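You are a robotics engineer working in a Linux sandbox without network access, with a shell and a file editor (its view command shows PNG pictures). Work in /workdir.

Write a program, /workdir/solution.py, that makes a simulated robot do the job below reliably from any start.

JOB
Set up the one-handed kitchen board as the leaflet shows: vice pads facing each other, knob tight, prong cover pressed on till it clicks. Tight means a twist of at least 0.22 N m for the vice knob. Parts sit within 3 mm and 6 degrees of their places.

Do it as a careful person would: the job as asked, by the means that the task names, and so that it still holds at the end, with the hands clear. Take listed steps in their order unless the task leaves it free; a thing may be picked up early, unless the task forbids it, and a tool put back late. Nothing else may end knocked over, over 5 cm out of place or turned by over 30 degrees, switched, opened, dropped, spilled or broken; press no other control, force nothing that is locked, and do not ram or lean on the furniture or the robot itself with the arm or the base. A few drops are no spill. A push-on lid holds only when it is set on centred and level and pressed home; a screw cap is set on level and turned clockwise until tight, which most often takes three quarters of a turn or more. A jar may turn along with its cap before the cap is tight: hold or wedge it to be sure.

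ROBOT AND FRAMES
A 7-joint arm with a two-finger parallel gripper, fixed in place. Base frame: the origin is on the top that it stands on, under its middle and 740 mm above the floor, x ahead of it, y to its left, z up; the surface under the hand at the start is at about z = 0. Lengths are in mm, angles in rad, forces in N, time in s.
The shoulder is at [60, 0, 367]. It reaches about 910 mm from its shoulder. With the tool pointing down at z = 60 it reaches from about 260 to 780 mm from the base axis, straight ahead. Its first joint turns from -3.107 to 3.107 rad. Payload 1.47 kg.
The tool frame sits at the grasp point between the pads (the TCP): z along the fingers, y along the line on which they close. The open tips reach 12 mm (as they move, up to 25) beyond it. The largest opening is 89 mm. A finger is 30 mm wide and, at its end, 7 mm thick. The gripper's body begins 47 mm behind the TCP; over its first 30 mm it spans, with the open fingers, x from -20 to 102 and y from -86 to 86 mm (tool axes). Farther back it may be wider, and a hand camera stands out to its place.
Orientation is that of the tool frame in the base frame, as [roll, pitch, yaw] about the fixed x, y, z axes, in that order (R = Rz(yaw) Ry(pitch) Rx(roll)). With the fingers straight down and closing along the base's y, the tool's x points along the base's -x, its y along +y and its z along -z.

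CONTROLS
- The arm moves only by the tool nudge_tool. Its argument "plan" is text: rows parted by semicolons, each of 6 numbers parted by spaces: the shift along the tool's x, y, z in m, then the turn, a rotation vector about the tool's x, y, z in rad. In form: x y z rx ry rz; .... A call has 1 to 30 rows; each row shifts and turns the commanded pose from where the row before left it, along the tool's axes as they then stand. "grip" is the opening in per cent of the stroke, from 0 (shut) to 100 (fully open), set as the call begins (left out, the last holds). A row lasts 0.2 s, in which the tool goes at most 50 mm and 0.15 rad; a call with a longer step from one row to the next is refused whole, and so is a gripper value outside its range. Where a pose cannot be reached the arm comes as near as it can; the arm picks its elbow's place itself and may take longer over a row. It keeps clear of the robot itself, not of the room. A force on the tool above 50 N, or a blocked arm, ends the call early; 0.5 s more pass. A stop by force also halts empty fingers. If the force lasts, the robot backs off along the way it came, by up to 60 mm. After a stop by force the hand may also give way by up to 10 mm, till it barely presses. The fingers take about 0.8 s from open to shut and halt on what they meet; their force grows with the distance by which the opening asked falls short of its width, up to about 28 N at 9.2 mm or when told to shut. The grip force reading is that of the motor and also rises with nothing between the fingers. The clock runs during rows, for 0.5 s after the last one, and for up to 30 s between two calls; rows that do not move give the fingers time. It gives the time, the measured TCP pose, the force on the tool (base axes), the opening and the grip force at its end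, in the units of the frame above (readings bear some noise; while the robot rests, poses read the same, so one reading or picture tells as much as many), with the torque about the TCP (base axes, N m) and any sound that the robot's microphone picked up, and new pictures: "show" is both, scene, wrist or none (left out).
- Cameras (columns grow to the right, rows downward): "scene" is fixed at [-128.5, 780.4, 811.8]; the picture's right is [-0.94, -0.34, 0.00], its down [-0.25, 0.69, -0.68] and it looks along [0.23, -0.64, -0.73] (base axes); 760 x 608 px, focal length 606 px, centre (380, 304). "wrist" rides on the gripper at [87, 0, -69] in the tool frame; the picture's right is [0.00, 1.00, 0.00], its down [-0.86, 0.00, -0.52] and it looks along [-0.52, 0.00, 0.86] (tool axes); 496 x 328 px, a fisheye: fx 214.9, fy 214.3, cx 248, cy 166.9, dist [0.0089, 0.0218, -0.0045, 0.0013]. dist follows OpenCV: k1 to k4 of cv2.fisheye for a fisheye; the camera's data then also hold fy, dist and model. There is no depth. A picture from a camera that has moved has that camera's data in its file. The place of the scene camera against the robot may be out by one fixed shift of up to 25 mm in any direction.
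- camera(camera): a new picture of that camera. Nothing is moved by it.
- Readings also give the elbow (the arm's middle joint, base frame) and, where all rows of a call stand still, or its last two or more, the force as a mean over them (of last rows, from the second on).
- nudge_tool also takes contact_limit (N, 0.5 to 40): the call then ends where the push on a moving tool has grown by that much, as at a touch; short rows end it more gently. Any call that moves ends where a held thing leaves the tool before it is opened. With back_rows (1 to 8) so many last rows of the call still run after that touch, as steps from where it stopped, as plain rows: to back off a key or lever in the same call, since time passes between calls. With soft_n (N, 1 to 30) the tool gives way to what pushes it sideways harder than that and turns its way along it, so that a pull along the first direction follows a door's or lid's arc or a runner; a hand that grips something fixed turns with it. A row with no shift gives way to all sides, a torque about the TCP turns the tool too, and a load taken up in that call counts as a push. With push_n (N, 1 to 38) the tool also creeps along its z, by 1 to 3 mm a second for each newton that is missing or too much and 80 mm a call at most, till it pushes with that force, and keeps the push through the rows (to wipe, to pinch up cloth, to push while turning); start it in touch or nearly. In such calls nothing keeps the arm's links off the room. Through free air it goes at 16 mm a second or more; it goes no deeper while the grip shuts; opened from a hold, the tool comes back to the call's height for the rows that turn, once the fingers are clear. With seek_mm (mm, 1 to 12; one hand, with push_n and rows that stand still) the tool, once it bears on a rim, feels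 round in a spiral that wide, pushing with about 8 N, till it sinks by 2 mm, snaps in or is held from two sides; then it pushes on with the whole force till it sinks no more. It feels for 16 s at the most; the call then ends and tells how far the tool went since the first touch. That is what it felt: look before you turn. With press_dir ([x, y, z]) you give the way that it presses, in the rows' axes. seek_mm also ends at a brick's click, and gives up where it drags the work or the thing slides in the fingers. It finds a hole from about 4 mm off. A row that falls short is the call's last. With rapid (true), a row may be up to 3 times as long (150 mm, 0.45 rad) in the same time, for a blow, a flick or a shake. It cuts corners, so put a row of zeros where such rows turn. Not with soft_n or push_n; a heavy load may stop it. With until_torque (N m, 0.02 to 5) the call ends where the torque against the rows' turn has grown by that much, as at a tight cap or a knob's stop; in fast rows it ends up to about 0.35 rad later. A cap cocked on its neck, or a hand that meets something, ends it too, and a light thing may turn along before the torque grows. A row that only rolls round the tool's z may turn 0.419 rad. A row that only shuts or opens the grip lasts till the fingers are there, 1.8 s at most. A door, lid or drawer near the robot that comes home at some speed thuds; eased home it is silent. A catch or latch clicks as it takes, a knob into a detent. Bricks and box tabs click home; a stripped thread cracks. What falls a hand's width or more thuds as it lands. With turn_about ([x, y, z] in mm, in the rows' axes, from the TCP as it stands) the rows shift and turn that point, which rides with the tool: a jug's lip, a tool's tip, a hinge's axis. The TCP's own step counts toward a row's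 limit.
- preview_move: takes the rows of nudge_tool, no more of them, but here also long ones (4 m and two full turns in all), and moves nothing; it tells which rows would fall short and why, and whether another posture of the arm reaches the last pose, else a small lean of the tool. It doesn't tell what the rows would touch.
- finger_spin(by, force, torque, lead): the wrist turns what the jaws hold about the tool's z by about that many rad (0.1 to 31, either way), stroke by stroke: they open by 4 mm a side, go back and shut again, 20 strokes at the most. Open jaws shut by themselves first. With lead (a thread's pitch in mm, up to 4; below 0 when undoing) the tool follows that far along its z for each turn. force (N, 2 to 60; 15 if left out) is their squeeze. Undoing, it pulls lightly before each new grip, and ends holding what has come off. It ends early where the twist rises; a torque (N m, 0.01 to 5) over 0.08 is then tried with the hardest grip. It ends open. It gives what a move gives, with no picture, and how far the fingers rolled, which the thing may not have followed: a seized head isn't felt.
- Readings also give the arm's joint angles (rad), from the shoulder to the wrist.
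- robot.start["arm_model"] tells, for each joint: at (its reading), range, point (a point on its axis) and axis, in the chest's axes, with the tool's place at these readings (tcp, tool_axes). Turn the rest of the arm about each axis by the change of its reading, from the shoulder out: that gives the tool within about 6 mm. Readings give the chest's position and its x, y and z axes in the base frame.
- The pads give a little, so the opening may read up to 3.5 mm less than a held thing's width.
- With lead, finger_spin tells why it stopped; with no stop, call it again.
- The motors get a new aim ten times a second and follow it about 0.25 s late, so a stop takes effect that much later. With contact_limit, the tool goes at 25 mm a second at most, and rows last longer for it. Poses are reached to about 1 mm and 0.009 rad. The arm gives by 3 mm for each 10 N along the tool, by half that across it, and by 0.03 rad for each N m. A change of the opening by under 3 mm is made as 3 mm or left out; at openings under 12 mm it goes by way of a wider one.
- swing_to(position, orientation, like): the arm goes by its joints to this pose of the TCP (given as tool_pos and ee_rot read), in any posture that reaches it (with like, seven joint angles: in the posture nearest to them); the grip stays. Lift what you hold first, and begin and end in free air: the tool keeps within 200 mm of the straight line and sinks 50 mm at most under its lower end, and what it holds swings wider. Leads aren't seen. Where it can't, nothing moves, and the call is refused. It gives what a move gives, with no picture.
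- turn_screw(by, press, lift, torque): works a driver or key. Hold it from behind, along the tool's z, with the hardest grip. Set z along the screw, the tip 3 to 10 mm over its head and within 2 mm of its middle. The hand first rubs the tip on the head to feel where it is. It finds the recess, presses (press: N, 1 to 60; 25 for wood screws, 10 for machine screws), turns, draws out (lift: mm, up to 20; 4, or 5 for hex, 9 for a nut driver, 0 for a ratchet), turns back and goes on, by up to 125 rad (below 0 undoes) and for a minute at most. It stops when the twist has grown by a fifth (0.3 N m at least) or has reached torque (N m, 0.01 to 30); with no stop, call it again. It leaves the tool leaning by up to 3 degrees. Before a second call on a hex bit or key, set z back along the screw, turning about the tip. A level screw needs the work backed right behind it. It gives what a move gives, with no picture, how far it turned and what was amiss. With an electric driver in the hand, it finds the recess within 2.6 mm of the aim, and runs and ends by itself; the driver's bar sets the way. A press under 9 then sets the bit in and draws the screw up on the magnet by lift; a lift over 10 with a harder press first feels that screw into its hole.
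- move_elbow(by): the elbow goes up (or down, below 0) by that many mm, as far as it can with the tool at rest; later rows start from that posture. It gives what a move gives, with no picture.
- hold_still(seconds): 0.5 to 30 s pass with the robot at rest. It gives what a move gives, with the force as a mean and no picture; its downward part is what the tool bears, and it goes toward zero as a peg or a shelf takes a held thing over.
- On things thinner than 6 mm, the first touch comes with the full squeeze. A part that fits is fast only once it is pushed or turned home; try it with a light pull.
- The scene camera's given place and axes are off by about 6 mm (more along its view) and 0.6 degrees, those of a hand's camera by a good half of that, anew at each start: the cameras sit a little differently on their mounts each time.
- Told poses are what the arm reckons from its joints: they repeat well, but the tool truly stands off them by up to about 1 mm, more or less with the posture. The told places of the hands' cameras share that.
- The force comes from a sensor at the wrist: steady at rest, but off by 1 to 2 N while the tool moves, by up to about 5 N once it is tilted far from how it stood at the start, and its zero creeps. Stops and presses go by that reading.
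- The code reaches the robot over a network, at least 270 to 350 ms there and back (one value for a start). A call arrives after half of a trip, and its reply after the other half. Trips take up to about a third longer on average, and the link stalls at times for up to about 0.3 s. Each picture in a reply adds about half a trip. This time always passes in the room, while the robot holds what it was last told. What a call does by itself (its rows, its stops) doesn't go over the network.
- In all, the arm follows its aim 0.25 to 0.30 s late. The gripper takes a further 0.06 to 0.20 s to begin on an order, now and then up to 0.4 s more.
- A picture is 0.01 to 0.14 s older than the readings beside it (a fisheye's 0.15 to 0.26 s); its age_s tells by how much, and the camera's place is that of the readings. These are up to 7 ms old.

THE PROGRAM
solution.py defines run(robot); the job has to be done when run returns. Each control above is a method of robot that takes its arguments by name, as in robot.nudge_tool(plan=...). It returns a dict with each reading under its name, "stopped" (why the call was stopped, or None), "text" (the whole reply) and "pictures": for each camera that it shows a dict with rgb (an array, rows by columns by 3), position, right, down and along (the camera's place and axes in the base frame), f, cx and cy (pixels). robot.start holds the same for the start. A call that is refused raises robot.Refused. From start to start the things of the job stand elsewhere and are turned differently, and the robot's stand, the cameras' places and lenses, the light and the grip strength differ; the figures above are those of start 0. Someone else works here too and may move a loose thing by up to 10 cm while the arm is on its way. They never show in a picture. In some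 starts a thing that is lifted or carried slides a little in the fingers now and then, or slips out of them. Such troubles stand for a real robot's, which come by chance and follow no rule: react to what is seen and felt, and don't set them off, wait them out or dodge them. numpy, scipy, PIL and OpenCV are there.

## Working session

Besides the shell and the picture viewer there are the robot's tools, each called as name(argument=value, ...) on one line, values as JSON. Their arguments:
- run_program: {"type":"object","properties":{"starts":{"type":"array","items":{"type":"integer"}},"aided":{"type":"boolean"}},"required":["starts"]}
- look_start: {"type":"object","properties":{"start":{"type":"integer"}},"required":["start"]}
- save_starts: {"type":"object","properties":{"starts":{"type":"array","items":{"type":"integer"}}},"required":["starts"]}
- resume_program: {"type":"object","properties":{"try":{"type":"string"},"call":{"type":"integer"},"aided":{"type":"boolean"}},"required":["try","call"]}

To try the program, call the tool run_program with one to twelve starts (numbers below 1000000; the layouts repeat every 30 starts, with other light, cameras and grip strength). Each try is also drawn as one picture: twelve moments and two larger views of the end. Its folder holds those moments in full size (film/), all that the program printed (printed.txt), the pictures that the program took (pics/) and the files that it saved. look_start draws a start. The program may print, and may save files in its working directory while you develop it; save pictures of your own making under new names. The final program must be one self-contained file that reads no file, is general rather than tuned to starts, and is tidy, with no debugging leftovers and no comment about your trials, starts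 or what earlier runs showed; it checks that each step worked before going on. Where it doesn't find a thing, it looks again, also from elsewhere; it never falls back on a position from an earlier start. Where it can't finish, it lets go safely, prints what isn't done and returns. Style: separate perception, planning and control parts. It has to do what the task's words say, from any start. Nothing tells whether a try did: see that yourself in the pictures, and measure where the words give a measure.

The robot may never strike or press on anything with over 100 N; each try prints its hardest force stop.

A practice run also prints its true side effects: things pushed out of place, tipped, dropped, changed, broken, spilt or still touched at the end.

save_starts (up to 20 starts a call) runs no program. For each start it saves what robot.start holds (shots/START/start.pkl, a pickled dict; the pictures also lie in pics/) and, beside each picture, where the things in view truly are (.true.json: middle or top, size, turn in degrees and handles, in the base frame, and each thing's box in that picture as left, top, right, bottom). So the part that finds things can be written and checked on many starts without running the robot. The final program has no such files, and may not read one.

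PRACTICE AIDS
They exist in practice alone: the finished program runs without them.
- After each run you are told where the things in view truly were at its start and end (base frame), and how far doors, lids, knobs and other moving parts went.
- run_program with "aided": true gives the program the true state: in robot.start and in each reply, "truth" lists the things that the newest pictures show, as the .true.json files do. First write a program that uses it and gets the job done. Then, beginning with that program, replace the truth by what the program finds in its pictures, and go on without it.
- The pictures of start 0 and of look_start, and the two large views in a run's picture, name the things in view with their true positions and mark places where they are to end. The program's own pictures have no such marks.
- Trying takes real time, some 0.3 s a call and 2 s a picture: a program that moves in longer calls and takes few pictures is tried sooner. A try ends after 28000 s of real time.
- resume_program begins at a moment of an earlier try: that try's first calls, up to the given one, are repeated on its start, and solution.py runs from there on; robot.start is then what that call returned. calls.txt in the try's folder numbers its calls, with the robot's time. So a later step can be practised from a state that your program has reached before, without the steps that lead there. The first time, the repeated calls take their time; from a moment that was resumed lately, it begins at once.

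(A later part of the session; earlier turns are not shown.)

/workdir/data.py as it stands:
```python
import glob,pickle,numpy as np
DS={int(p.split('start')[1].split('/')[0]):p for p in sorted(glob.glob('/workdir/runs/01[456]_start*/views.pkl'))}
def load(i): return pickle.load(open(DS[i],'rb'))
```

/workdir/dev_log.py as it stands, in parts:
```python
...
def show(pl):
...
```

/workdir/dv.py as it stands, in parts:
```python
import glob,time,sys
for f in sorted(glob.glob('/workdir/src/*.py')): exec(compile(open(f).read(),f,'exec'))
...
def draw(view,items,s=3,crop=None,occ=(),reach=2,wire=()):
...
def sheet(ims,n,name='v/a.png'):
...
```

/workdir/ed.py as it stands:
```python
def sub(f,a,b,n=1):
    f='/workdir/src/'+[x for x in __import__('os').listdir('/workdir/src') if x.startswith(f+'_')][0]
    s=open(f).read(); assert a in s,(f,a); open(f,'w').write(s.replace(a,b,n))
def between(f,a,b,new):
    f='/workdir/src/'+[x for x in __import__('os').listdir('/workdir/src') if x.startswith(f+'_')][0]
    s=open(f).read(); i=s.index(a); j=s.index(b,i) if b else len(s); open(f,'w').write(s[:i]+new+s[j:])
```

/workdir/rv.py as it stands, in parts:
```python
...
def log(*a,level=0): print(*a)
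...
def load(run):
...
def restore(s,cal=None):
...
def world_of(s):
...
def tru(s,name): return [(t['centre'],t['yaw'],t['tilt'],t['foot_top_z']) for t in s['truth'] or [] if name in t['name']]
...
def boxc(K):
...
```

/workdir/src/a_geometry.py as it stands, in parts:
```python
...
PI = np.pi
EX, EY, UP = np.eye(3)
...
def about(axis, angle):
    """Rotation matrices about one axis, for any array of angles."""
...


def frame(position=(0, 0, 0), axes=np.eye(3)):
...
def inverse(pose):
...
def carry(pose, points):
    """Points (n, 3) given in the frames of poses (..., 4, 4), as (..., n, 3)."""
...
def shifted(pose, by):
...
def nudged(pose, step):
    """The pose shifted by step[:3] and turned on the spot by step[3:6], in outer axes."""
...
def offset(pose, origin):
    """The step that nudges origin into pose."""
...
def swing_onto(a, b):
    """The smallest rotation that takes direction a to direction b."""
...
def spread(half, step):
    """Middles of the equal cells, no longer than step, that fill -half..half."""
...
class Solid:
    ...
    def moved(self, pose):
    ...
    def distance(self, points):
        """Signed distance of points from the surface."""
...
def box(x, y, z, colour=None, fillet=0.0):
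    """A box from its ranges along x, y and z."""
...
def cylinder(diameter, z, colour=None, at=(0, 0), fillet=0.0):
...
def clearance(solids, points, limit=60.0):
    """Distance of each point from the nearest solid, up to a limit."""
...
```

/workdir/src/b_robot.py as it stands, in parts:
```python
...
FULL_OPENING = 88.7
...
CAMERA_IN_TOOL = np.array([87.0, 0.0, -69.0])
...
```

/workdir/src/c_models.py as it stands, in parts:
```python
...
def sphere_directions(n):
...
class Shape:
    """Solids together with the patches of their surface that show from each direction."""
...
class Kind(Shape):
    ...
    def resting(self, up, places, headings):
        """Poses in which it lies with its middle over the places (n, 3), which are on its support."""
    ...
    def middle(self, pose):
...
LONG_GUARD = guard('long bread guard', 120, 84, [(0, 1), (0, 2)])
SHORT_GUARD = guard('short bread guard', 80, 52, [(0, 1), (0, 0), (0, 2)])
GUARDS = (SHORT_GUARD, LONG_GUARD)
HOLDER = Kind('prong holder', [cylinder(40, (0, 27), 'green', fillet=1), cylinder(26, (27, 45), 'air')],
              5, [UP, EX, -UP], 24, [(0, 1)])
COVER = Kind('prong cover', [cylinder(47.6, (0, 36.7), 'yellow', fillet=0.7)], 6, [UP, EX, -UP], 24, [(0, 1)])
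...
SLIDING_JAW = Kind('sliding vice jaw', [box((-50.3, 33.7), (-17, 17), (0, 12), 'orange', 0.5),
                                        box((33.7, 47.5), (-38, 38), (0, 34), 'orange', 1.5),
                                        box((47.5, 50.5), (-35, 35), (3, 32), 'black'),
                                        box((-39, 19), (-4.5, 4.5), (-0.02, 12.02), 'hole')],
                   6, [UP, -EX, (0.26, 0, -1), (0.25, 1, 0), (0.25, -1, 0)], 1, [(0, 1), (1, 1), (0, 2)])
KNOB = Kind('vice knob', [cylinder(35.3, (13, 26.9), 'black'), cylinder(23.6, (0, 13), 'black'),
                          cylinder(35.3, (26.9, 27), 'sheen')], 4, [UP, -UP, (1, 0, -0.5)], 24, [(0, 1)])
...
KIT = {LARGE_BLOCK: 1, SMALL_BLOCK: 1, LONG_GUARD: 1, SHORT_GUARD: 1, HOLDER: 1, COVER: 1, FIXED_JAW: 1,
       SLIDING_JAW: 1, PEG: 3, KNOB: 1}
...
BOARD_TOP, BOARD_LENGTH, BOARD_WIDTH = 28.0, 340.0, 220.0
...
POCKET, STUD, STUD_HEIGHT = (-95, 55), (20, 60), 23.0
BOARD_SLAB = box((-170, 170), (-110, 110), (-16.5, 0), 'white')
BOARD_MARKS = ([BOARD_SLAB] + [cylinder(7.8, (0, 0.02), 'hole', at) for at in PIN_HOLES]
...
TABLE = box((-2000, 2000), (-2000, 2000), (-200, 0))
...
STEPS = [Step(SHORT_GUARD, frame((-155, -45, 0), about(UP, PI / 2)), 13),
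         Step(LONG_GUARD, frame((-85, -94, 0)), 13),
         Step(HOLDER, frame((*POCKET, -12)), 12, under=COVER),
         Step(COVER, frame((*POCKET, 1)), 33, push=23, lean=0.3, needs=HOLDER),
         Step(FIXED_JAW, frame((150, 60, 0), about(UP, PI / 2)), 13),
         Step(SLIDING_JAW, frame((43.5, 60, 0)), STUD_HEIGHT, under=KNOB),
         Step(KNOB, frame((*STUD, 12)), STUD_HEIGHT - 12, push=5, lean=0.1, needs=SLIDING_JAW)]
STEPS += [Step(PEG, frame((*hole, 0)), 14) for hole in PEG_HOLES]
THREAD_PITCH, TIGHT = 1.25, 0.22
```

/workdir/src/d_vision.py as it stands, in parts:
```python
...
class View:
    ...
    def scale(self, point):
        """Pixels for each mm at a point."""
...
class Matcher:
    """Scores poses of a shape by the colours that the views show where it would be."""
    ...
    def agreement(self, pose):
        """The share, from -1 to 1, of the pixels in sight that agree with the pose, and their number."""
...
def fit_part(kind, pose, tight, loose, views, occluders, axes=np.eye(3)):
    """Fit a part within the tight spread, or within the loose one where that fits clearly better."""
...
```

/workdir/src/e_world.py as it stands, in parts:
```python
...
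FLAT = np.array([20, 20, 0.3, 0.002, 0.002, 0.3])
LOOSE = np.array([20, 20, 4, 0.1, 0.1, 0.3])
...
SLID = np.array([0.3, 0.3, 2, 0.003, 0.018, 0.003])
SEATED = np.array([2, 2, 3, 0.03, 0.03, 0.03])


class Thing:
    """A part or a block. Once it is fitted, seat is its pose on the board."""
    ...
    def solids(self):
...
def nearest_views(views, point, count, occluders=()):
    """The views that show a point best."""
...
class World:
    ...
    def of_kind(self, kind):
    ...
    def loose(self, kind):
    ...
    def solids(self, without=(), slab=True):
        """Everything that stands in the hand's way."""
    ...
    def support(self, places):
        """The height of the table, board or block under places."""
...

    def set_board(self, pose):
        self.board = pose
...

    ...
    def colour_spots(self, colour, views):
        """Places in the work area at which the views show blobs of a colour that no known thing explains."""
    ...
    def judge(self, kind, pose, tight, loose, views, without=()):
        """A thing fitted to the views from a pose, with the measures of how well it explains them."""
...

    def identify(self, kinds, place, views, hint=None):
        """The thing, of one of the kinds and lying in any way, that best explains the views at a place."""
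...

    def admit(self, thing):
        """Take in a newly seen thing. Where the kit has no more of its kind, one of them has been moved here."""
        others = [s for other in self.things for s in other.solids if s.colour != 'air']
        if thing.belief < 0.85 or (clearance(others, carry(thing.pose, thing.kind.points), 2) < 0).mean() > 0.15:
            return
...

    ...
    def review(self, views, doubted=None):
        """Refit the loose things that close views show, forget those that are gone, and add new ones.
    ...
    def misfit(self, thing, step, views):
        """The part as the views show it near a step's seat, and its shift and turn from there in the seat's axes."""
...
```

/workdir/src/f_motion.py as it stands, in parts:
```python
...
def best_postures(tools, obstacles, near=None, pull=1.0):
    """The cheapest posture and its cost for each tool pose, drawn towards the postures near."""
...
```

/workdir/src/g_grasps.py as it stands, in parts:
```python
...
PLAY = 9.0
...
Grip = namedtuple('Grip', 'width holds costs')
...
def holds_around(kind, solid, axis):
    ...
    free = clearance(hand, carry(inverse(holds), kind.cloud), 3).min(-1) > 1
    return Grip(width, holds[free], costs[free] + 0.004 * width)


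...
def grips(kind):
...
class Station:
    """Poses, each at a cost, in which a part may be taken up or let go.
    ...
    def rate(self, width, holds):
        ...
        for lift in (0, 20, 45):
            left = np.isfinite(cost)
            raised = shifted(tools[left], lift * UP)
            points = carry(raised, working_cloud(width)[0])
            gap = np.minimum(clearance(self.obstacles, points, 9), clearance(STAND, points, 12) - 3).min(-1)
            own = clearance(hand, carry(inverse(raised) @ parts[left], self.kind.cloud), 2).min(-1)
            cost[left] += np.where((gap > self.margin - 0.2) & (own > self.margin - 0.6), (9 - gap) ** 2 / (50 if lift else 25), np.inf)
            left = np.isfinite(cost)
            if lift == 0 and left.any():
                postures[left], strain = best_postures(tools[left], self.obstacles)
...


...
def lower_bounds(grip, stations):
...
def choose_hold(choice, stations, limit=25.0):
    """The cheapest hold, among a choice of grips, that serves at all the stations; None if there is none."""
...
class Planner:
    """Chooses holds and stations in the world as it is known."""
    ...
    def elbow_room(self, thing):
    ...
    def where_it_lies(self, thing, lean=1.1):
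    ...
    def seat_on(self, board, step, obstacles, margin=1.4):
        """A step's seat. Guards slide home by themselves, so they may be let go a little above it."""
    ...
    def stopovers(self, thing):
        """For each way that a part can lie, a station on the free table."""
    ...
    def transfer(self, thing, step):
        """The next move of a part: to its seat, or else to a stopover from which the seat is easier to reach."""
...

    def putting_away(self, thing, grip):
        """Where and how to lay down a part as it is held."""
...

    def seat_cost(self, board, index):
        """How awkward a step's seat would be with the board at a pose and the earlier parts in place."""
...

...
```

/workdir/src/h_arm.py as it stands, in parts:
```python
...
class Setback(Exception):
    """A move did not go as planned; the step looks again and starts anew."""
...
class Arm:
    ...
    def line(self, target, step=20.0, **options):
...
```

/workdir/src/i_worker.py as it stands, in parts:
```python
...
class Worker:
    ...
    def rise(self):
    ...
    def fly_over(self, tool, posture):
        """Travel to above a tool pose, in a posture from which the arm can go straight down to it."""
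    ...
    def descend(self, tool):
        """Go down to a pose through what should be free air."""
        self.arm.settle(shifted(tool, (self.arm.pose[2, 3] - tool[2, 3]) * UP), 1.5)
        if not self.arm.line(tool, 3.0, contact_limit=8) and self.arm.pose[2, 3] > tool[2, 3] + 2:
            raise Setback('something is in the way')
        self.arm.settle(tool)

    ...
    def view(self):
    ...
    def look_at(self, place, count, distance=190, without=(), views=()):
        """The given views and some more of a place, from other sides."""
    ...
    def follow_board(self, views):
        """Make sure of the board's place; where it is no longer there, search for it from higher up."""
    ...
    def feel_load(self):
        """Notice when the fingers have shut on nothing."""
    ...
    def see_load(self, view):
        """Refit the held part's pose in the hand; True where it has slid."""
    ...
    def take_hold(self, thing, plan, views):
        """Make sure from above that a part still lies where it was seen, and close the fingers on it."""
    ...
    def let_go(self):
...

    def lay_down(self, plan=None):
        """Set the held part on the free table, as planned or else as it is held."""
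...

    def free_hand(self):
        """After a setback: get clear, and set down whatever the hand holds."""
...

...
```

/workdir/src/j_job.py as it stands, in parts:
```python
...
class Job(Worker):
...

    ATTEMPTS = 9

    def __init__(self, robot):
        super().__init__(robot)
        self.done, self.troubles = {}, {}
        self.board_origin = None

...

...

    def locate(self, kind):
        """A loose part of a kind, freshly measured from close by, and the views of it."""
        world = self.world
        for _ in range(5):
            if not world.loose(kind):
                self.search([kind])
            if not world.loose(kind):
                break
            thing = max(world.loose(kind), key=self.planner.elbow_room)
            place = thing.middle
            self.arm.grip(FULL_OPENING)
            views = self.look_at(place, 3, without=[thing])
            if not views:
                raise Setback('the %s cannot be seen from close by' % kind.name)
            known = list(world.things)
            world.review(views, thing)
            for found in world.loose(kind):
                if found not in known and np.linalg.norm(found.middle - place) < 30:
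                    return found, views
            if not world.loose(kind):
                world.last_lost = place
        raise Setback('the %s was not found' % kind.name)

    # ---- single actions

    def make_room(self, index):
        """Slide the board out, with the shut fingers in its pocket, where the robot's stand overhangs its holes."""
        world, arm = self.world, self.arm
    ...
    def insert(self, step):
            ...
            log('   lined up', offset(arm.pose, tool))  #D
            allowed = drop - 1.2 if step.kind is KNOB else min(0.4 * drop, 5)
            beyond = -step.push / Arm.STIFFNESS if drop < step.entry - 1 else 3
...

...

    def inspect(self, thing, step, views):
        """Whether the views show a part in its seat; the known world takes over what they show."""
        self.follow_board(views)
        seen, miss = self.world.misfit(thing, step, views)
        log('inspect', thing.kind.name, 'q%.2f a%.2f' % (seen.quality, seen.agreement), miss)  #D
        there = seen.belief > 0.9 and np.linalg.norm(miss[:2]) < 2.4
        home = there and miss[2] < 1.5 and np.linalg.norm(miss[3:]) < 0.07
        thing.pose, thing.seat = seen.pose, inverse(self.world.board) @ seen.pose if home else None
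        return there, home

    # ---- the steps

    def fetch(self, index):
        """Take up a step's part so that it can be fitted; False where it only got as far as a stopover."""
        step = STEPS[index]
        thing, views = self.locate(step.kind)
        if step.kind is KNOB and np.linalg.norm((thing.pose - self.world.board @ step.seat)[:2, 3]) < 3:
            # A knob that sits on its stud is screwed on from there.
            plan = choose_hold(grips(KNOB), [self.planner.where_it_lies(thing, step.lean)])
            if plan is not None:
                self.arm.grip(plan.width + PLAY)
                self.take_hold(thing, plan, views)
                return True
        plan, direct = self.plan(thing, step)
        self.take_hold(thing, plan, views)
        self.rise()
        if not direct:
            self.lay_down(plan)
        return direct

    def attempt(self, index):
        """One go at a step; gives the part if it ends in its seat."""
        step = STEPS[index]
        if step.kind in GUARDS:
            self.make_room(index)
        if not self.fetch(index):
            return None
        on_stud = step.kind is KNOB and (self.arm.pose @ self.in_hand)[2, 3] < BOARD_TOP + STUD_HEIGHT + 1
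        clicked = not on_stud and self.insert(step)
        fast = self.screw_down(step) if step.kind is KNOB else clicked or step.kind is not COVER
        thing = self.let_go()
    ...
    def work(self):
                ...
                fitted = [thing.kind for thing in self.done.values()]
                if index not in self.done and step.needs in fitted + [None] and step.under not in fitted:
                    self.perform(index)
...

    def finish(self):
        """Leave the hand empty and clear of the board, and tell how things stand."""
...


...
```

```bash
cd /workdir && cat > e1.py <<'E'
from ed import *
# --- world
sub('e',"""SEATED = np.array([2, 2, 3, 0.03, 0.03, 0.03])
""","""SEATED = np.array([2, 2, 3, 0.03, 0.03, 0.03])
ASKEW = np.array([10, 10, 10, 0.3, 0.3, 0.3])
""")
sub('e',"""    def set_board(self, pose):""","""    def sits_in(self, thing, step):
        \"\"\"Whether a part is in a step's seat, or part of the way into it.\"\"\"
        miss = offset(thing.pose, self.board @ step.seat @ thing.kind.alike)
        return thing.kind is step.kind and (np.abs(miss) < (5, 5, step.entry - 1, 0.3, 0.3, 0.14)).all(-1).any()

    def shut_in(self, step):
        \"\"\"Whether the part that goes on top of a step's part lies over it.\"\"\"
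        seat = self.board @ step.seat
        return any(np.linalg.norm((thing.pose - seat)[:2, 3]) < 35 for thing in self.of_kind(step.under))

    def set_board(self, pose):""")
between('e',"    def identify(self","    def admit(self",'''    def at_rest(self, kinds, place, views, occluders):
        """The likeliest things that lie on the table, the board or a block at a place."""
        cross = np.array([(0, 0, 0), (1, 0, 0), (-1, 0, 0), (0, 1, 0), (0, -1, 0)])
        guesses, things = [], []
        for kind in kinds:
            size = 0.3 * max(kind.radius, 30)
            for height in np.unique(self.support(place + 12 * cross).round()) if kind.grips else [0.0]:
                matcher = Matcher(kind, views, np.r_[place[:2], height + 18], occluders)
                for rank, up in enumerate(kind.rests):
                    turning = not (kind.round and abs(up[2]) > 0.99)
                    headings = (np.arange(24) * PI / 12).reshape(4, 6, 1) if turning else np.zeros((1, 1, 1))
                    poses = kind.resting(up, np.r_[place[:2], height] + size * cross, headings)
                    scatter = np.array([0.7 * size, 0.7 * size, 0, 0, 0, 0.15 * turning])
                    found = matcher.search(poses.reshape(len(headings), -1, 4, 4), scatter, rounds=4, keep=2)
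                    guesses += [(score * 0.98 ** rank, rank, matcher, pose, scatter) for pose, score in zip(*found)]
        for _, rank, matcher, pose, scatter in sorted(guesses, key=lambda guess: -guess[0])[:6]:
            kind, body = matcher.shape, matcher.shape.solids[0].pose
            pose = matcher.search(pose[None, None], scatter * 0.35, keep=2)[0][0]
            pose, quality = fit_part(kind, pose, FLAT, None if kind.round else LOOSE, views, occluders)
            twin = nudged(pose @ body, np.r_[0, 0, 0, PI * UP]) @ inverse(body)
            pose = max([pose, twin], key=lambda candidate: matcher.agreement(candidate)[0])
            things.append(Thing(kind, pose, quality - 0.03 * rank, *matcher.agreement(pose)))
        return things

    def askew(self, kind, place, views, occluders):
        """The likeliest poses of a part that has come to lie on a rim or on another thing, as things."""
        matcher = Matcher(kind, views, place, occluders)
        rolls = about(UP, np.zeros(1) if kind.round else spread(PI, PI / 4))
        axes = np.array([swing_onto(UP, up) for up in sphere_directions(12)])[:, None] @ rolls
        poses, scores = matcher.search(frame(place - axes @ kind.centre, axes), ASKEW * 0.7, rounds=6, keep=3)
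        rough = [fit_part(kind, pose, ASKEW, None, views, occluders) for pose in poses[np.argsort(-scores)[:8]]]
        return [self.judge(kind, pose, ASKEW, None, views) for pose, _ in sorted(rough, key=lambda fit: -fit[1])[:3]]

    def likeliest(self, things, occluders):
        """The thing that explains most, with little credit for one that floats or sinks into something."""
        most = max(1.0, *(thing.agreement * thing.pixels for thing in things))

        def merit(thing):
            points = carry(thing.pose, thing.kind.cloud)
            points = points[POCKET_HOLLOW.moved(self.board).distance(points) > 0]
            gap = 0 if any(self.sits_in(thing, step) for step in STEPS) else clearance(occluders, points, 12).min()
            return thing.quality - 0.04 * np.clip(abs(gap) - 2.5, 0, 8) + thing.agreement * thing.pixels / most

        log('  ', *['%s up%s q%.2f a%.2f p%d m%.2f |' % (t.kind.name[:7], t.pose[2, :3].round(1), t.quality, t.agreement, t.pixels, merit(t)) for t in things], level=1)  #D
        return max(things, key=merit)

    def identify(self, kinds, place, views, hint=None):
        """The thing, of one of the kinds and lying in any way, that best explains the views at a place."""
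        occluders = self.occluders() + [BOARD_SLAB.moved(self.board)]
        views = nearest_views(views, place, 4, occluders)
        if not views:
            return Thing(kinds[0], frame(place))
        things = [] if hint is None else [self.judge(hint.kind, hint.pose, FLAT, LOOSE, views)]
        for step in STEPS:
            seat = self.board @ step.seat
            if step.kind in kinds and np.linalg.norm((step.kind.middle(seat) - place)[:2]) < 20:
                things.append(self.judge(step.kind, seat, SEATED, None, views))
        for thing in things:
            thing.quality -= 0.1
        best = self.likeliest(things + self.at_rest(kinds, place, views, occluders), occluders + [TABLE])
        if best.kind.grips and best.quality < 0.55 and best.agreement > 0.15 and views[0].scale(place) > 0.65:
            things = self.askew(best.kind, best.middle, views, occluders)
            for thing in things:
                thing.quality -= 0.12
            best = self.likeliest(things + [best], occluders + [TABLE])
        return best

''')
sub('e',"""        if thing.belief < 0.85 or (clear""","""        if thing.belief < 0.85 or (clear""")
sub('c',"""BOARD_SLAB = box(""","""POCKET_HOLLOW = cylinder(47, (-18, 0.5), at=POCKET)
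BOARD_SLAB = box(""")
E
python e1.py; cat > q.py <<'E'
from rv import *
for run,groups in (('025_start19',[(42,43),(48,49,50),(53,54,55),(302,303,304)]),):
    V=load(run)
    for g in groups:
        w=world_of(V[g[-1]]); w.things=[t for t in w.things if t.kind is not HOLDER]
        views=[restore(V[k],w.calibration) for k in g]
        t0=time.time()
        sp=w.colour_spots('green',views)
        t=w.identify([HOLDER],sp[0],views)
        print(g,sp[0],'->',carry(t.pose,boxc(HOLDER)[None])[0].round(1),'tilt %.0f'%np.degrees(np.arccos(t.pose[2,2])),t.pose[:3,2],'b%.2f'%t.belief,tru(V[g[-1]],'holder'),'%.1fs'%(time.time()-t0))
E
OMP_NUM_THREADS=1 python q.py | cut -c1-420
```

```text
Traceback (most recent call last):
  File "/workdir/q.py", line 9, in <module>
    t=w.identify([HOLDER],sp[0],views)
  File "/workdir/src/e_world.py", line 283, in identify
    best = self.likeliest(things + self.at_rest(kinds, place, views, occluders), occluders + [TABLE])
  File "/workdir/src/e_world.py", line 267, in likeliest
    log('  ', *['%s up%s q%.2f a%.2f p%d m%.2f |' % (t.kind.name[:7], t.pose[2, :3].round(1), t.quality, t.agreement, t.pixels, merit(t)) for t in things], level=1)  #D
    ^^^
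NameError: name 'log' is not defined
```

```bash
cd /workdir && sed -i 's/^import glob,time,sys/import glob,time,sys\ndef log(*a,level=0): print(*a)/' dv.py && OMP_NUM_THREADS=1 python q.py | cut -c1-520
```

```text
   prong h up[0. 0. 1.] q0.33 a0.52 p1909 m1.32 | prong h up[ 0. -0.  1.] q0.30 a0.50 p1988 m1.22 | prong h up[ 1. -0.  0.] q0.18 a0.49 p1781 m1.04 | prong h up[ 1. -0. -0.] q0.18 a0.49 p1781 m1.05 | prong h up[1. 0. 0.] q0.21 a0.47 p1676 m0.99 | prong h up[ 1. -0. -0.] q0.19 a0.47 p1676 m0.98 | prong h up[ 0.  0. -1.] q0.12 a0.08 p2184 m0.21 |
   prong h up[-0.6  0.2 -0.7] q0.72 a0.66 p1847 m1.45 | prong h up[ 0.7 -0.1  0.7] q0.69 a0.71 p1812 m1.69 | prong h up[ 0.9 -0.2  0.4] q0.45 a0.69 p1758 m1.39 | prong h up[0. 0. 1.] q0.33 a0.52 p1909 m1.10 |
(42, 43) [345.152 237.367  48.402] -> [340.7 234.2  45. ] tilt 42 [-0.664  0.045  0.747] b1.41 [([341.0, 235.0, 45.0], 25.0, 40, [11.0, 79.0])] 1.0s
   prong h up[0. 0. 1.] q0.23 a0.54 p5232 m1.23 | prong h up[ 0. -0.  1.] q0.22 a0.46 p5592 m1.13 | prong h up[ 1. -0. -0.] q0.13 a0.40 p5091 m0.85 | prong h up[ 1. -0. -0.] q0.17 a0.39 p5454 m0.92 | prong h up[ 1.  0. -0.] q0.16 a0.40 p5510 m0.94 | prong h up[ 1.  0. -0.] q0.13 a0.47 p5294 m1.00 | prong h up[-0. -0. -1.] q0.02 a-0.01 p6482 m-0.09 |
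   prong h up[ 0.6 -0.1  0.8] q0.71 a0.71 p4966 m1.68 | prong h up[-0.6 -0.3 -0.8] q0.71 a0.70 p5197 m1.48 | prong h up[-0.6  0.3 -0.8] q0.72 a0.73 p4888 m1.47 | prong h up[0. 0. 1.] q0.23 a0.54 p5232 m1.01 |
(48, 49, 50) [346.648 232.135  48.402] -> [340.4 234.1  44.9] tilt 40 [-0.643  0.017  0.766] b1.42 [([341.0, 235.0, 45.0], 25.0, 40, [11.0, 79.0])] 1.8s
   prong h up[0. 0. 1.] q0.18 a0.61 p5584 m1.18 | prong h up[-0.  0.  1.] q0.19 a0.51 p5865 m0.99 | prong h up[ 1. -0. -0.] q0.14 a0.45 p5695 m0.89 | prong h up[1. 0. 0.] q0.12 a0.43 p5535 m0.82 | prong h up[ 1. -0. -0.] q0.14 a0.46 p5301 m0.85 | prong h up[ 1. -0. -0.] q0.09 a0.43 p5619 m0.79 | prong h up[ 0.  0. -1.] q0.03 a-0.01 p6660 m-0.06 |
   prong h up[ 0.6 -0.2  0.8] q0.64 a0.70 p5461 m1.63 | prong h up[-0.  -0.6 -0.8] q0.65 a0.70 p5512 m1.43 | prong h up[-0.6 -0.1 -0.8] q0.64 a0.70 p5416 m1.40 | prong h up[0. 0. 1.] q0.18 a0.61 p5584 m1.07 |
(53, 54, 55) [346.034 233.096  48.402] -> [340.2 234.1  45.1] tilt 40 [-0.643  0.02   0.765] b1.34 [([341.0, 235.0, 45.0], 25.0, 40, [11.0, 79.0])] 1.9s
   prong h up[0. 0. 1.] q0.64 a0.60 p5564 m1.64 | prong h up[0. 0. 1.] q0.25 a0.48 p5881 m1.00 | prong h up[1. 0. 0.] q0.17 a0.40 p5908 m0.88 | prong h up[ 1.  0. -0.] q0.16 a0.38 p5518 m0.79 | prong h up[ 1. -0.  0.] q0.17 a0.38 p5519 m0.79 | prong h up[1. 0. 0.] q0.12 a0.40 p5533 m0.78 | prong h up[-0. -0. -1.] q0.14 a-0.02 p6842 m0.02 |
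(302, 303, 304) [341.363 236.889  48.402] -> [342.3 234.8  42.3] tilt 3 [-0.044  0.021  0.999] b1.24 [([341.0, 236.0, 43.0], 23.0, 16, [13.0, 72.0])] 0.7s
```

```bash
cd /workdir && cat > q.py <<'E'
from rv import *
V=load('025_start19')
g=(302,303,304)
w=world_of(V[g[-1]]); w.things=[t for t in w.things if t.kind is not HOLDER]
views=[restore(V[k],w.calibration) for k in g]
sp=w.colour_spots('green',views)
t=w.identify([HOLDER],sp[0],views)
occ=w.occluders()+[BOARD_SLAB.moved(w.board)]
ts=w.askew(HOLDER,t.middle,views,occ); t2=w.likeliest(ts,occ+[TABLE])
ims=[draw(v,[x.solids],4,(x.middle,170),occ) for x in (t,t2) for v in views]
sheet(ims,3)
print(t2.pose)
E
OMP_NUM_THREADS=1 python q.py | cut -c1-420
```

```text
   prong h up[0. 0. 1.] q0.64 a0.60 p5564 m1.64 | prong h up[0. 0. 1.] q0.25 a0.48 p5881 m1.00 | prong h up[1. 0. 0.] q0.17 a0.40 p5908 m0.88 | prong h up[ 1.  0. -0.] q0.16 a0.38 p5518 m0.79 | prong h up[ 1. -0.  0.] q0.17 a0.38 p5519 m0.79 | prong h up[1. 0. 0.] q0.12 a0.40 p5533 m0.78 | prong h up[-0. -0. -1.] q0.14 a-0.02 p6842 m0.02 |
   prong h up[0.3 0.1 1. ] q0.90 a0.60 p5593 m1.85 | prong h up[0.4 0.9 0.2] q0.53 a0.70 p4980 m1.51 | prong h up[ 0.2 -1.  -0. ] q0.48 a0.68 p4991 m1.26 |
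[[  0.79    0.559  -0.252 346.304]
 [ -0.557   0.826   0.086 233.449]
 [  0.256   0.072   0.964  20.861]
 [  0.      0.      0.      1.   ]]
```

View /workdir/v/a.png

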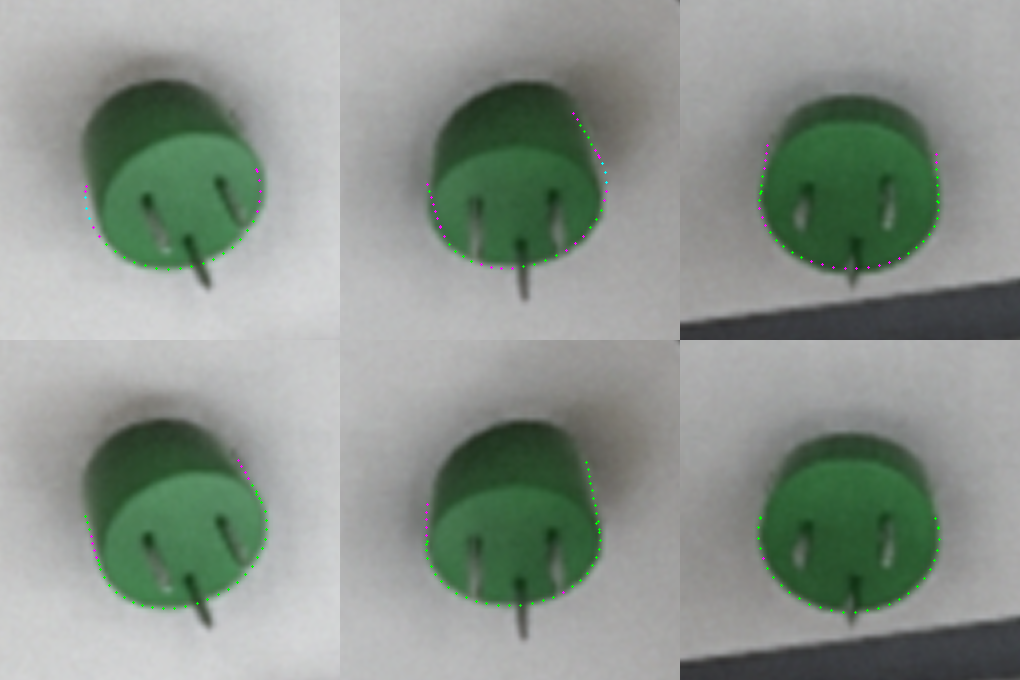

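```bash
cd /workdir && cat > e1.py <<'E'
from ed import *
sub('e',"self.judge(step.kind, seat, SEATED, None, views)","self.judge(step.kind, seat, SEATED, ASKEW, views)")
# --- grasps
sub('g',"""    return Grip(width, holds[free], costs[free] + 0.004 * width)""",
"""    # A part that points end-on at the camera cannot be watched in the hand.
    shown = kind.shown.sum(1)[((carry(holds, CAMERA_IN_TOOL[None])[:, 0] - kind.centre) @ Shape.DIRECTIONS.T).argmax(1)]
    costs += 0.004 * width + 25 * np.maximum(0.35 - shown / kind.shown.sum(1).max(), 0)
    return Grip(width, holds[free], costs[free])""")
sub('g',"""            own = clearance(hand, carry(inverse(raised) @ parts[left], self.kind.cloud), 2).min(-1)
            cost[left] += np.where((gap > self.margin - 0.2) & (own > self.margin - 0.6), (9 - gap) ** 2 / (50 if lift else 25), np.inf)
            left = np.isfinite(cost)
""","""            cost[left] += np.where(gap > self.margin - 0.2, (9 - gap) ** 2 / (50 if lift else 25), np.inf)
            left = np.isfinite(cost)
""")
sub('g',"""        left = np.isfinite(cost)
        if left.any():
            cost[left] += best_postures(shifted""","""        for lift in range(0, 65, 8):
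            left = np.isfinite(cost)
            part = carry(inverse(shifted(tools[left], lift * UP)) @ parts[left], self.kind.cloud)
            cost[left] += np.where(clearance(hand, part, 2).min(-1) > self.margin - 0.6, 0, np.inf)
        left = np.isfinite(cost)
        if left.any():
            cost[left] += best_postures(shifted""")
between('g',"    def putting_away(","    def seat_cost(",'''    def putting_away(self, thing, grip, pose=None):
        """Where and how to lay down a part as it is held; in a given pose if that can be done."""
        if pose is not None:
            stop = Station(thing.kind, pose[None], 0, self.world.solids([thing]), 0.0, self.vetoes, 1.16, 0.5)
            return choose_hold([grip], [stop], 40) or self.putting_away(thing, grip)
        plans = [choose_hold([grip], [stop]) for stop in self.stopovers(thing)]
        ranked = [(plan.cost + 0.7 * rank, rank) for rank, plan in enumerate(plans) if plan is not None]
        return plans[min(ranked)[1]] if ranked else None

''')
# --- worker
sub('i',"""        if not self.arm.line(tool, 3.0, contact_limit=8) and self.arm.pose[2, 3] > tool[2, 3] + 2:
            raise Setback('something is in the way')""","""        arrived = self.arm.line(tool, 3.0, contact_limit=8)
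        self.feel_load()
        if not arrived and self.arm.pose[2, 3] > tool[2, 3] + 2:
            raise Setback('something is in the way')""")
between('i',"    def lay_down(","    def free_hand(",'''    def lay_down(self, pose=None):
        """Set the held part on the free table; in a given pose if that can be done."""
        for _ in range(7):
            plan = self.planner.putting_away(self.held, self.grip, pose)
            if plan is None:
                break
            pose = plan.poses[0]
            tool = pose @ plan.hold
            try:
                self.fly_over(tool, plan.postures[0])
            except OutOfReach:
                continue
            if self.see_load(self.view()):
                continue
            self.descend(shifted(tool, 8 * UP))
            if self.see_load(self.view()):
                continue
            self.touch_down(tool, 3.5, beyond=3)
            self.let_go()
            return
        raise Setback('the part cannot be laid down as it is held')

''')
# --- job
sub('j',"    ATTEMPTS = 9","    ATTEMPTS = 20")
sub('j',"""        self.done, self.troubles = {}, {}""","""        self.done, self.troubles, self.attempts = {}, {}, [0] * len(STEPS)""")
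between('j',"    def locate(","    # ---- single actions",'''    def locate(self, kind):
        """A loose part of a kind, freshly measured from close by, and the views of it.

        One that lies on the board comes first, since it may be in the way of the others.
        """
        world = self.world
        for _ in range(5):
            if not world.loose(kind):
                self.search([kind])
            if not world.loose(kind):
                break
            thing = max(world.loose(kind), key=lambda t: (world.support(t.middle) == BOARD_TOP, self.planner.elbow_room(t)))
            place = thing.middle
            self.arm.grip(FULL_OPENING)
            views = self.look_at(place, 3, without=[thing])
            if not views:
                raise Setback('the %s cannot be seen from close by' % kind.name)
            known = list(world.things)
            world.review(views, thing)
            for found in world.loose(kind):
                if found not in known and np.linalg.norm(found.middle - place) < 30:
                    return found, views
            if not world.loose(kind):
                world.last_lost = place
        raise Setback('the %s was not found' % kind.name)

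''')
sub('j',"allowed = drop - 1.2 if step.kind is KNOB else min(0.4 * drop, 5)","allowed = drop - 1.2 if step.kind is KNOB else 0.36 * drop")
between('j',"    def inspect(","    def finish(",'''    def inspect(self, thing, step, views):
        """Whether the views show a part right home in its seat; the known world takes over what they show."""
        self.follow_board(views)
        seen, miss = self.world.misfit(thing, step, views)
        log('inspect', thing.kind.name, 'q%.2f a%.2f' % (seen.quality, seen.agreement), miss)  #D
        home = seen.belief > 0.9 and np.linalg.norm(miss[:2]) < 2.4 and miss[2] < 1.5 and np.linalg.norm(miss[3:]) < 0.07
        thing.pose, thing.seat = seen.pose, inverse(self.world.board) @ seen.pose if home else None
        thing.quality, thing.agreement, thing.pixels = seen.quality, seen.agreement, seen.pixels
        return home

    def secure(self, thing, step, fast):
        """Look at a part that was set in, and press on it if it stands proud or is not yet fast. True once it is home."""
        for pressed in (False, True):
            views = self.look_at(thing.middle, 1, without=[thing], views=[self.view()])
            if self.inspect(thing, step, views) and (fast or pressed):
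                return True
            thing.seat = None
            if pressed or step.kind in (KNOB, SLIDING_JAW, HOLDER) or thing.belief < 0.9 or not self.world.sits_in(thing, step):
                return False
            self.press_home(thing, step)

    def verify(self, index, views=()):
        """Whether a fitted part is still in its seat; if it is not, its step counts as not done."""
        thing, step = self.done[index], STEPS[index]
        near = nearest_views(views, thing.middle, 3, self.world.occluders([thing]))
        if self.world.shut_in(step) or near and self.inspect(thing, step, near):
            return True
        if not self.inspect(thing, step, self.look_at(thing.middle, 3, without=[thing])):
            del self.done[index]
        return index in self.done

    # ---- the steps

    def fetch(self, thing, step, views):
        """Take up a step's part so that it can be fitted; False where it only got as far as a stopover."""
        if step.kind is KNOB and self.world.sits_in(thing, step):
            # A knob that sits on its stud is screwed on from there.
            plan = choose_hold(grips(KNOB), [self.planner.where_it_lies(thing, step.lean)])
            if plan is not None:
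                self.arm.grip(plan.width + PLAY)
                self.take_hold(thing, plan, views)
                return True
        plan, direct = self.plan(thing, step)
        self.take_hold(thing, plan, views)
        self.rise()
        if not direct:
            self.lay_down(plan.poses[-1])
        return direct

    def attempt(self, index):
        """One go at a step; gives the part if it ends in its seat."""
        step = STEPS[index]
        if step.kind in GUARDS:
            self.make_room(index)
        thing, views = self.locate(step.kind)
        if step.kind is not KNOB and self.world.sits_in(thing, step):
            if self.secure(thing, step, step.kind is not COVER):
                return thing
            thing, views = self.locate(step.kind)
        # A go that went wrong may have disturbed the part underneath.
        if self.attempts[index] > 1 and step.needs is not None and not self.verify(step.needs):
            return None
        if not self.fetch(thing, step, views):
            return None
        on_stud = step.kind is KNOB and (self.arm.pose @ self.in_hand)[2, 3] < BOARD_TOP + STUD_HEIGHT + 1
        clicked = not on_stud and self.insert(step)
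        fast = self.screw_down(step) if step.kind is KNOB else clicked or step.kind is not COVER
        thing = self.let_go()
        return thing if self.secure(thing, step, fast) else None

    def next_step(self):
        """The first step that is still to do and can be done, or None."""
        fitted = [thing.kind for thing in self.done.values()]
        for index, step in enumerate(STEPS):
            ready = (step.needs is None or step.needs in self.done) and step.under not in fitted
            if index not in self.done and ready and self.attempts[index] < self.ATTEMPTS:
                return index
        return None

    def perform(self, index):
        log('==== step', STEPS[index].kind.name)  #D
        self.attempts[index] += 1
        try:
            thing = self.attempt(index)
        except (Setback, self.arm.robot.Refused) as setback:
            log('SETBACK', setback)  #D
            self.troubles[index] = str(setback)
            self.free_hand()
            return
        if thing is not None:
            self.done[index] = thing

    def check(self):
        """Look over the whole board once more."""
        log('==== check')  #D
        self.arm.grip(FULL_OPENING)
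        ends = carry(self.world.board, np.outer((-90, 90), EX))
        views = [view for end in ends for view in self.look_at(end, 2, 230)]
        for index in list(self.done):
            self.verify(index, views)

    def work(self):
        self.survey()
        for _ in range(4):
            while self.next_step() is not None:
                self.perform(self.next_step())
            try:
                self.check()
            except Setback as setback:
                log('SETBACK in check', setback)  #D
                continue
            if self.next_step() is None:
                return

''')
sub('c',"needs=HOLDER","needs=2")
sub('c',"needs=SLIDING_JAW","needs=5")
E
python e1.py; grep -n "needs" src/*.py
```

```text
src/c_models.py:130:# push: the force that takes it home; lean: how far the hand may lean meanwhile; needs: what has to be there first;
src/c_models.py:132:Step = namedtuple('Step', 'kind seat entry push lean needs under', defaults=(12, 1.1, None, None))
src/c_models.py:136:         Step(COVER, frame((*POCKET, 1)), 33, push=23, lean=0.3, needs=2),
src/c_models.py:139:         Step(KNOB, frame((*STUD, 12)), STUD_HEIGHT - 12, push=5, lean=0.1, needs=5)]
src/j_job.py:281:        if self.attempts[index] > 1 and step.needs is not None and not self.verify(step.needs):
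src/j_job.py:295:            ready = (step.needs is None or step.needs in self.done) and step.under not in fitted
```

```bash
cd /workdir && cat > e1.py <<'E'
from ed import *
sub('c',"needs=2","needs=HOLDER")
sub('c',"needs=5","needs=SLIDING_JAW")
sub('c',"THREAD_PITCH, TIGHT","STEP_OF = {step.kind: index for index, step in enumerate(STEPS)}\nTHREAD_PITCH, TIGHT")
sub('j',"not self.verify(step.needs)","not self.verify(STEP_OF[step.needs])")
sub('j',"(step.needs is None or step.needs in self.done) and step.under not in fitted","step.needs in fitted + [None] and step.under not in fitted")
sub('j',"if step.kind is KNOB and self.world.sits_in(thing, step):\n            # A knob","if step.kind is KNOB and np.linalg.norm((thing.pose - self.world.board @ step.seat)[:2, 3]) < 4:\n            # A knob")
E
python e1.py; cat > q.py <<'E'
from rv import *
for K in KIT:
    if not K.grips: continue
    sh=K.shown.sum(1)
    out=[]
    for g in grips(K):
        s=sh[((carry(g.holds, CAMERA_IN_TOOL[None])[:, 0] - K.centre) @ Shape.DIRECTIONS.T).argmax(1)]/sh.max()
        out.append('w%.0f n%d min %.2f frac<.35 %.2f'%(g.width,len(s),s.min(),(s<.35).mean()))
    print(K.name,out)
for run,k in (('025_start14',46),('025_start14',53),('025_start14',84),('025_start20',22),('025_start21',30),('025_start21',42),('025_start22',30),('025_start22',36)):
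    V=load(run); w=world_of(V[k+1]); P=Planner(w)
    kind=LONG_GUARD if not (run.endswith('20') or (run.endswith('21') and k==30)) else SHORT_GUARD
    t=w.of_kind(kind)[0]; t0=time.time()
    pl,d=P.transfer(t,STEPS[STEP_OF[kind]])
    sh=kind.shown.sum(1); s=sh[((carry(pl.hold, CAMERA_IN_TOOL[None])[0] - kind.centre) @ Shape.DIRECTIONS.T).argmax()]/sh.max()
    print(run,k,kind.name,t.pose[2,:3].round(1),d,'c%.1f w%.0f'%(pl.cost,pl.width),[((p@pl.hold)[:3,3].round(),int(np.degrees(np.arccos(-(p@pl.hold)[2,2]))),p[2,:3].round(1)) for p in pl.poses],'vis %.2f'%s,'%.1fs'%(time.time()-t0))
E
OMP_NUM_THREADS=1 python q.py | sed 's/array//g' | cut -c1-260
```

```text
long bread guard ['w12 n2236 min 0.15 frac<.35 0.42', 'w20 n1264 min 0.15 frac<.35 0.22']
short bread guard ['w12 n2184 min 0.21 frac<.35 0.21', 'w80 n1400 min 0.50 frac<.35 0.00', 'w20 n464 min 0.21 frac<.35 0.06']
prong holder ['w40 n644 min 0.66 frac<.35 0.00']
prong cover ['w48 n756 min 0.71 frac<.35 0.00']
fixed vice jaw ['w76 n1652 min 0.47 frac<.35 0.00', 'w34 n512 min 0.26 frac<.35 0.09']
sliding vice jaw ['w34 n910 min 0.44 frac<.35 0.00', 'w76 n1212 min 0.44 frac<.35 0.00', 'w12 n918 min 0.35 frac<.35 0.00']
jar peg ['w22 n700 min 0.48 frac<.35 0.00']
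vice knob ['w35 n504 min 0.67 frac<.35 0.00']
025_start14 46 long bread guard [ 0. -1.  0.] False c5.2 w20 [(([200., 202.,  59.]), 30, ([-0.,  1.,  0.])), (([ 106., -399.,   32.]), 30, ([0., 1., 0.]))] vis 0.43 11.5s
025_start14 53 long bread guard [ 0. -1.  0.] False c1.5 w20 [(([  96., -377.,   28.]), 0, ([-0.,  1.,  0.])), (([  98., -379.,   28.]), 0, ([0., 1., 0.]))] vis 0.67 10.8s
025_start14 84 long bread guard [ 0.  0. -1.] False c3.9 w12 [(([104., 553.,  33.]), 30, ([-0., -0., -1.])), (([  79., -386.,   64.]), 59, ([1., 0., 0.]))] vis 0.54 10.1s
025_start20 22 short bread guard [-0.  1.  0.] False c1.7 w20 [(([367., 393.,  28.]), 0, ([ 0., -1.,  0.])), (([ 317., -379.,   28.]), 0, ([ 0., -1.,  0.]))] vis 0.74 2.7s
025_start21 30 short bread guard [0. 0. 1.] True c1.3 w12 [(([246., 345.,  62.]), 0, ([0., 0., 1.])), (([246., 344.,  62.]), 0, ([-0., -0.,  1.]))] vis 0.49 0.1s
025_start21 42 long bread guard [ 0. -1.  0.] False c1.5 w20 [(([ 325., -177.,   29.]), 0, ([ 0., -1.,  0.])), (([ 364., -279.,   28.]), 0, ([ 0., -1.,  0.]))] vis 0.70 3.1s
025_start22 30 long bread guard [ 0. -1. -0.] False c1.5 w20 [(([142., 362.,  28.]), 0, ([-0.,  1., -0.])), (([  72., -379.,   28.]), 0, ([0., 1., 0.]))] vis 0.67 12.0s
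025_start22 36 long bread guard [-0. -1.  0.] False c1.5 w20 [(([  74., -378.,   28.]), 0, ([0., 1., 0.])), (([  72., -379.,   28.]), 0, ([0., 1., 0.]))] vis 0.67 12.4s
```

```bash
cd /workdir && cat > q.py <<'E'
from rv import *
for run,k in (('025_start14',53),('025_start21',42),('025_start22',30),('025_start20',22)):
    V=load(run); w=world_of(V[k+1]); P=Planner(w)
    kind=LONG_GUARD if not (run.endswith('20')) else SHORT_GUARD
    t=w.of_kind(kind)[0]
    stops=P.stopovers(t); here=P.where_it_lies(t); sh=kind.shown.sum(1)
    seat=P.seat_on(w.board,STEPS[STEP_OF[kind]],w.solids([t],slab=False))
    def rep(n,a,b):
        t0=time.time(); lb=min(lower_bounds(g,[a,b]).min() for g in grips(kind))
        pl=choose_hold(grips(kind),[a,b])
        if pl is None: print(run,n,'lb %.1f NONE'%lb,'%.1fs'%(time.time()-t0)); return
        s=sh[((carry(pl.hold, CAMERA_IN_TOOL[None])[0] - kind.centre) @ Shape.DIRECTIONS.T).argmax()]/sh.max()
        print(run,n,'lb %.1f c%.1f w%.0f'%(lb,pl.cost,pl.width),[((p@pl.hold)[:3,3].round(),int(np.degrees(np.arccos(-(p@pl.hold)[2,2])))) for p in pl.poses],'vis %.2f'%s,'inhand',carry(inverse(pl.hold),kind.centre[None])[0].round(),'%.1fs'%(time.time()-t0))
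    for i,s in enumerate(stops): rep('here->%d'%i,here,s)
    rep('1->3',stops[1],stops[3]); rep('2->3',stops[2],stops[3])
    for i,s in enumerate(stops): rep('%d->seat'%i,s,seat)
E
OMP_NUM_THREADS=1 python q.py | sed 's/array//g' | cut -c1-260
```

```text
025_start14 here->0 lb inf NONE 0.5s
025_start14 here->1 lb 1.5 c1.5 w20 [(([  96., -377.,   28.]), 0), (([  98., -379.,   28.]), 0)] vis 0.67 inhand [ 0.  1. 22.] 0.1s
025_start14 here->2 lb inf NONE 0.1s
025_start14 here->3 lb 4.8 NONE 1.4s
025_start14 1->3 lb 4.9 NONE 3.2s
025_start14 2->3 lb 3.9 c3.9 w12 [(([ 76., 559.,  32.]), 29), (([ 106., -397.,   64.]), 60)] vis 0.59 inhand [-7.  0. 20.] 0.3s
025_start14 0->seat lb 1.5 c4.4 w12 [(([104., 571.,  46.]), 44), (([197., 210.,  60.]), 44)] vis 0.55 inhand [ 7.  0. 42.] 7.8s
025_start14 1->seat lb inf NONE 0.1s
025_start14 2->seat lb inf NONE 0.1s
025_start14 3->seat lb 3.8 c5.1 w12 [(([ 81., 579.,  85.]), 29), (([197., 201.,  58.]), 59)] vis 0.54 inhand [-7. -0. 33.] 1.4s
025_start21 here->0 lb inf NONE 0.1s
025_start21 here->1 lb 1.5 c1.5 w20 [(([ 325., -177.,   29.]), 0), (([ 364., -279.,   28.]), 0)] vis 0.70 inhand [ 0. -1. 22.] 0.1s
025_start21 here->2 lb inf NONE 0.1s
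025_start21 here->3 lb 4.7 NONE 1.4s
025_start21 1->3 lb 4.9 NONE 3.0s
025_start21 2->3 lb 3.9 c3.9 w12 [(([ 76., 461.,  32.]), 29), (([ 382., -287.,   64.]), 60)] vis 0.59 inhand [-7.  0. 20.] 0.3s
025_start21 0->seat lb 1.4 c1.5 w12 [(([ 363., -279.,   41.]), 0), (([197., 274.,  56.]), 0)] vis 0.42 inhand [ 0.  0. 19.] 0.2s
025_start21 1->seat lb inf NONE 0.1s
025_start21 2->seat lb inf NONE 0.1s
025_start21 3->seat lb 3.7 c4.2 w12 [(([ 385., -288.,   66.]), 59), (([197., 280.,  61.]), 30)] vis 0.55 inhand [-7. -0. 23.] 0.2s
025_start22 here->0 lb inf NONE 0.1s
025_start22 here->1 lb 1.5 c1.5 w20 [(([142., 362.,  28.]), 0), (([  72., -379.,   28.]), 0)] vis 0.67 inhand [ 0.  1. 22.] 0.1s
025_start22 here->2 lb inf NONE 0.1s
025_start22 here->3 lb 4.8 NONE 1.0s
025_start22 1->3 lb 4.9 NONE 3.0s
025_start22 2->3 lb 3.9 c3.9 w12 [(([ 76., 534.,  32.]), 30), (([  80., -397.,   64.]), 59)] vis 0.54 inhand [-7. -0. 20.] 0.2s
025_start22 0->seat lb 1.5 c4.3 w12 [(([ 88., 571.,  51.]), 15), (([196., 216.,  74.]), 15)] vis 0.35 inhand [-32.  -0.  39.] 8.0s
025_start22 1->seat lb inf NONE 0.1s
025_start22 2->seat lb inf NONE 0.1s
025_start22 3->seat lb 3.7 c5.1 w12 [(([ 80., 551.,  95.]), 30), (([196., 210.,  56.]), 60)] vis 0.49 inhand [-0.  0. 40.] 1.6s
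025_start20 here->0 lb 4.3 NONE 0.4s
025_start20 here->1 lb 1.5 c1.7 w20 [(([367., 393.,  28.]), 0), (([ 317., -379.,   28.]), 0)] vis 0.74 inhand [ 0. -2. 22.] 0.2s
025_start20 here->2 lb inf NONE 0.1s
025_start20 here->3 lb 4.3 NONE 0.5s
025_start20 1->3 lb 4.5 NONE 1.3s
025_start20 2->3 lb 3.5 c3.5 w12 [(([ 316., -381.,   32.]), 30), (([ 307., -397.,   44.]), 59)] vis 0.37 inhand [ 7.  0. 20.] 0.3s
025_start20 0->seat lb 1.5 c1.6 w12 [(([ 315., -378.,   41.]), 0), (([245., 245.,  55.]), 0)] vis 0.49 inhand [ 0. -0. 20.] 0.2s
025_start20 1->seat lb inf NONE 0.1s
025_start20 2->seat lb inf NONE 0.1s
025_start20 3->seat lb 3.3 c3.4 w12 [(([ 306., -400.,   46.]), 59), (([250., 245.,  60.]), 30)] vis 0.37 inhand [ 7.  0. 24.] 0.1s
```

```bash
cd /workdir && grep -n "PLAY" src/*.py | grep -v POCKET_PLAY
```

```text
src/g_grasps.py:5:PLAY = 9.0
src/g_grasps.py:39:    hand = hand_solids(width + 4) + hand_solids(min(width + PLAY, FULL_OPENING))
src/g_grasps.py:69:    cloud = np.concatenate([hand_cloud(min(width + PLAY, FULL_OPENING)), closed[closed[:, 2] > 0]])
src/g_grasps.py:112:        hand = hand_solids(min(width + PLAY, FULL_OPENING))
src/i_worker.py:151:        self.arm.grip(self.width + PLAY)
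src/i_worker.py:198:                    self.arm.grip(self.arm.opening + PLAY)
src/j_job.py:109:            self.arm.grip(plan.width + PLAY)
src/j_job.py:200:            arm.grip(self.width + PLAY)
src/j_job.py:260:                self.arm.grip(plan.width + PLAY)
```

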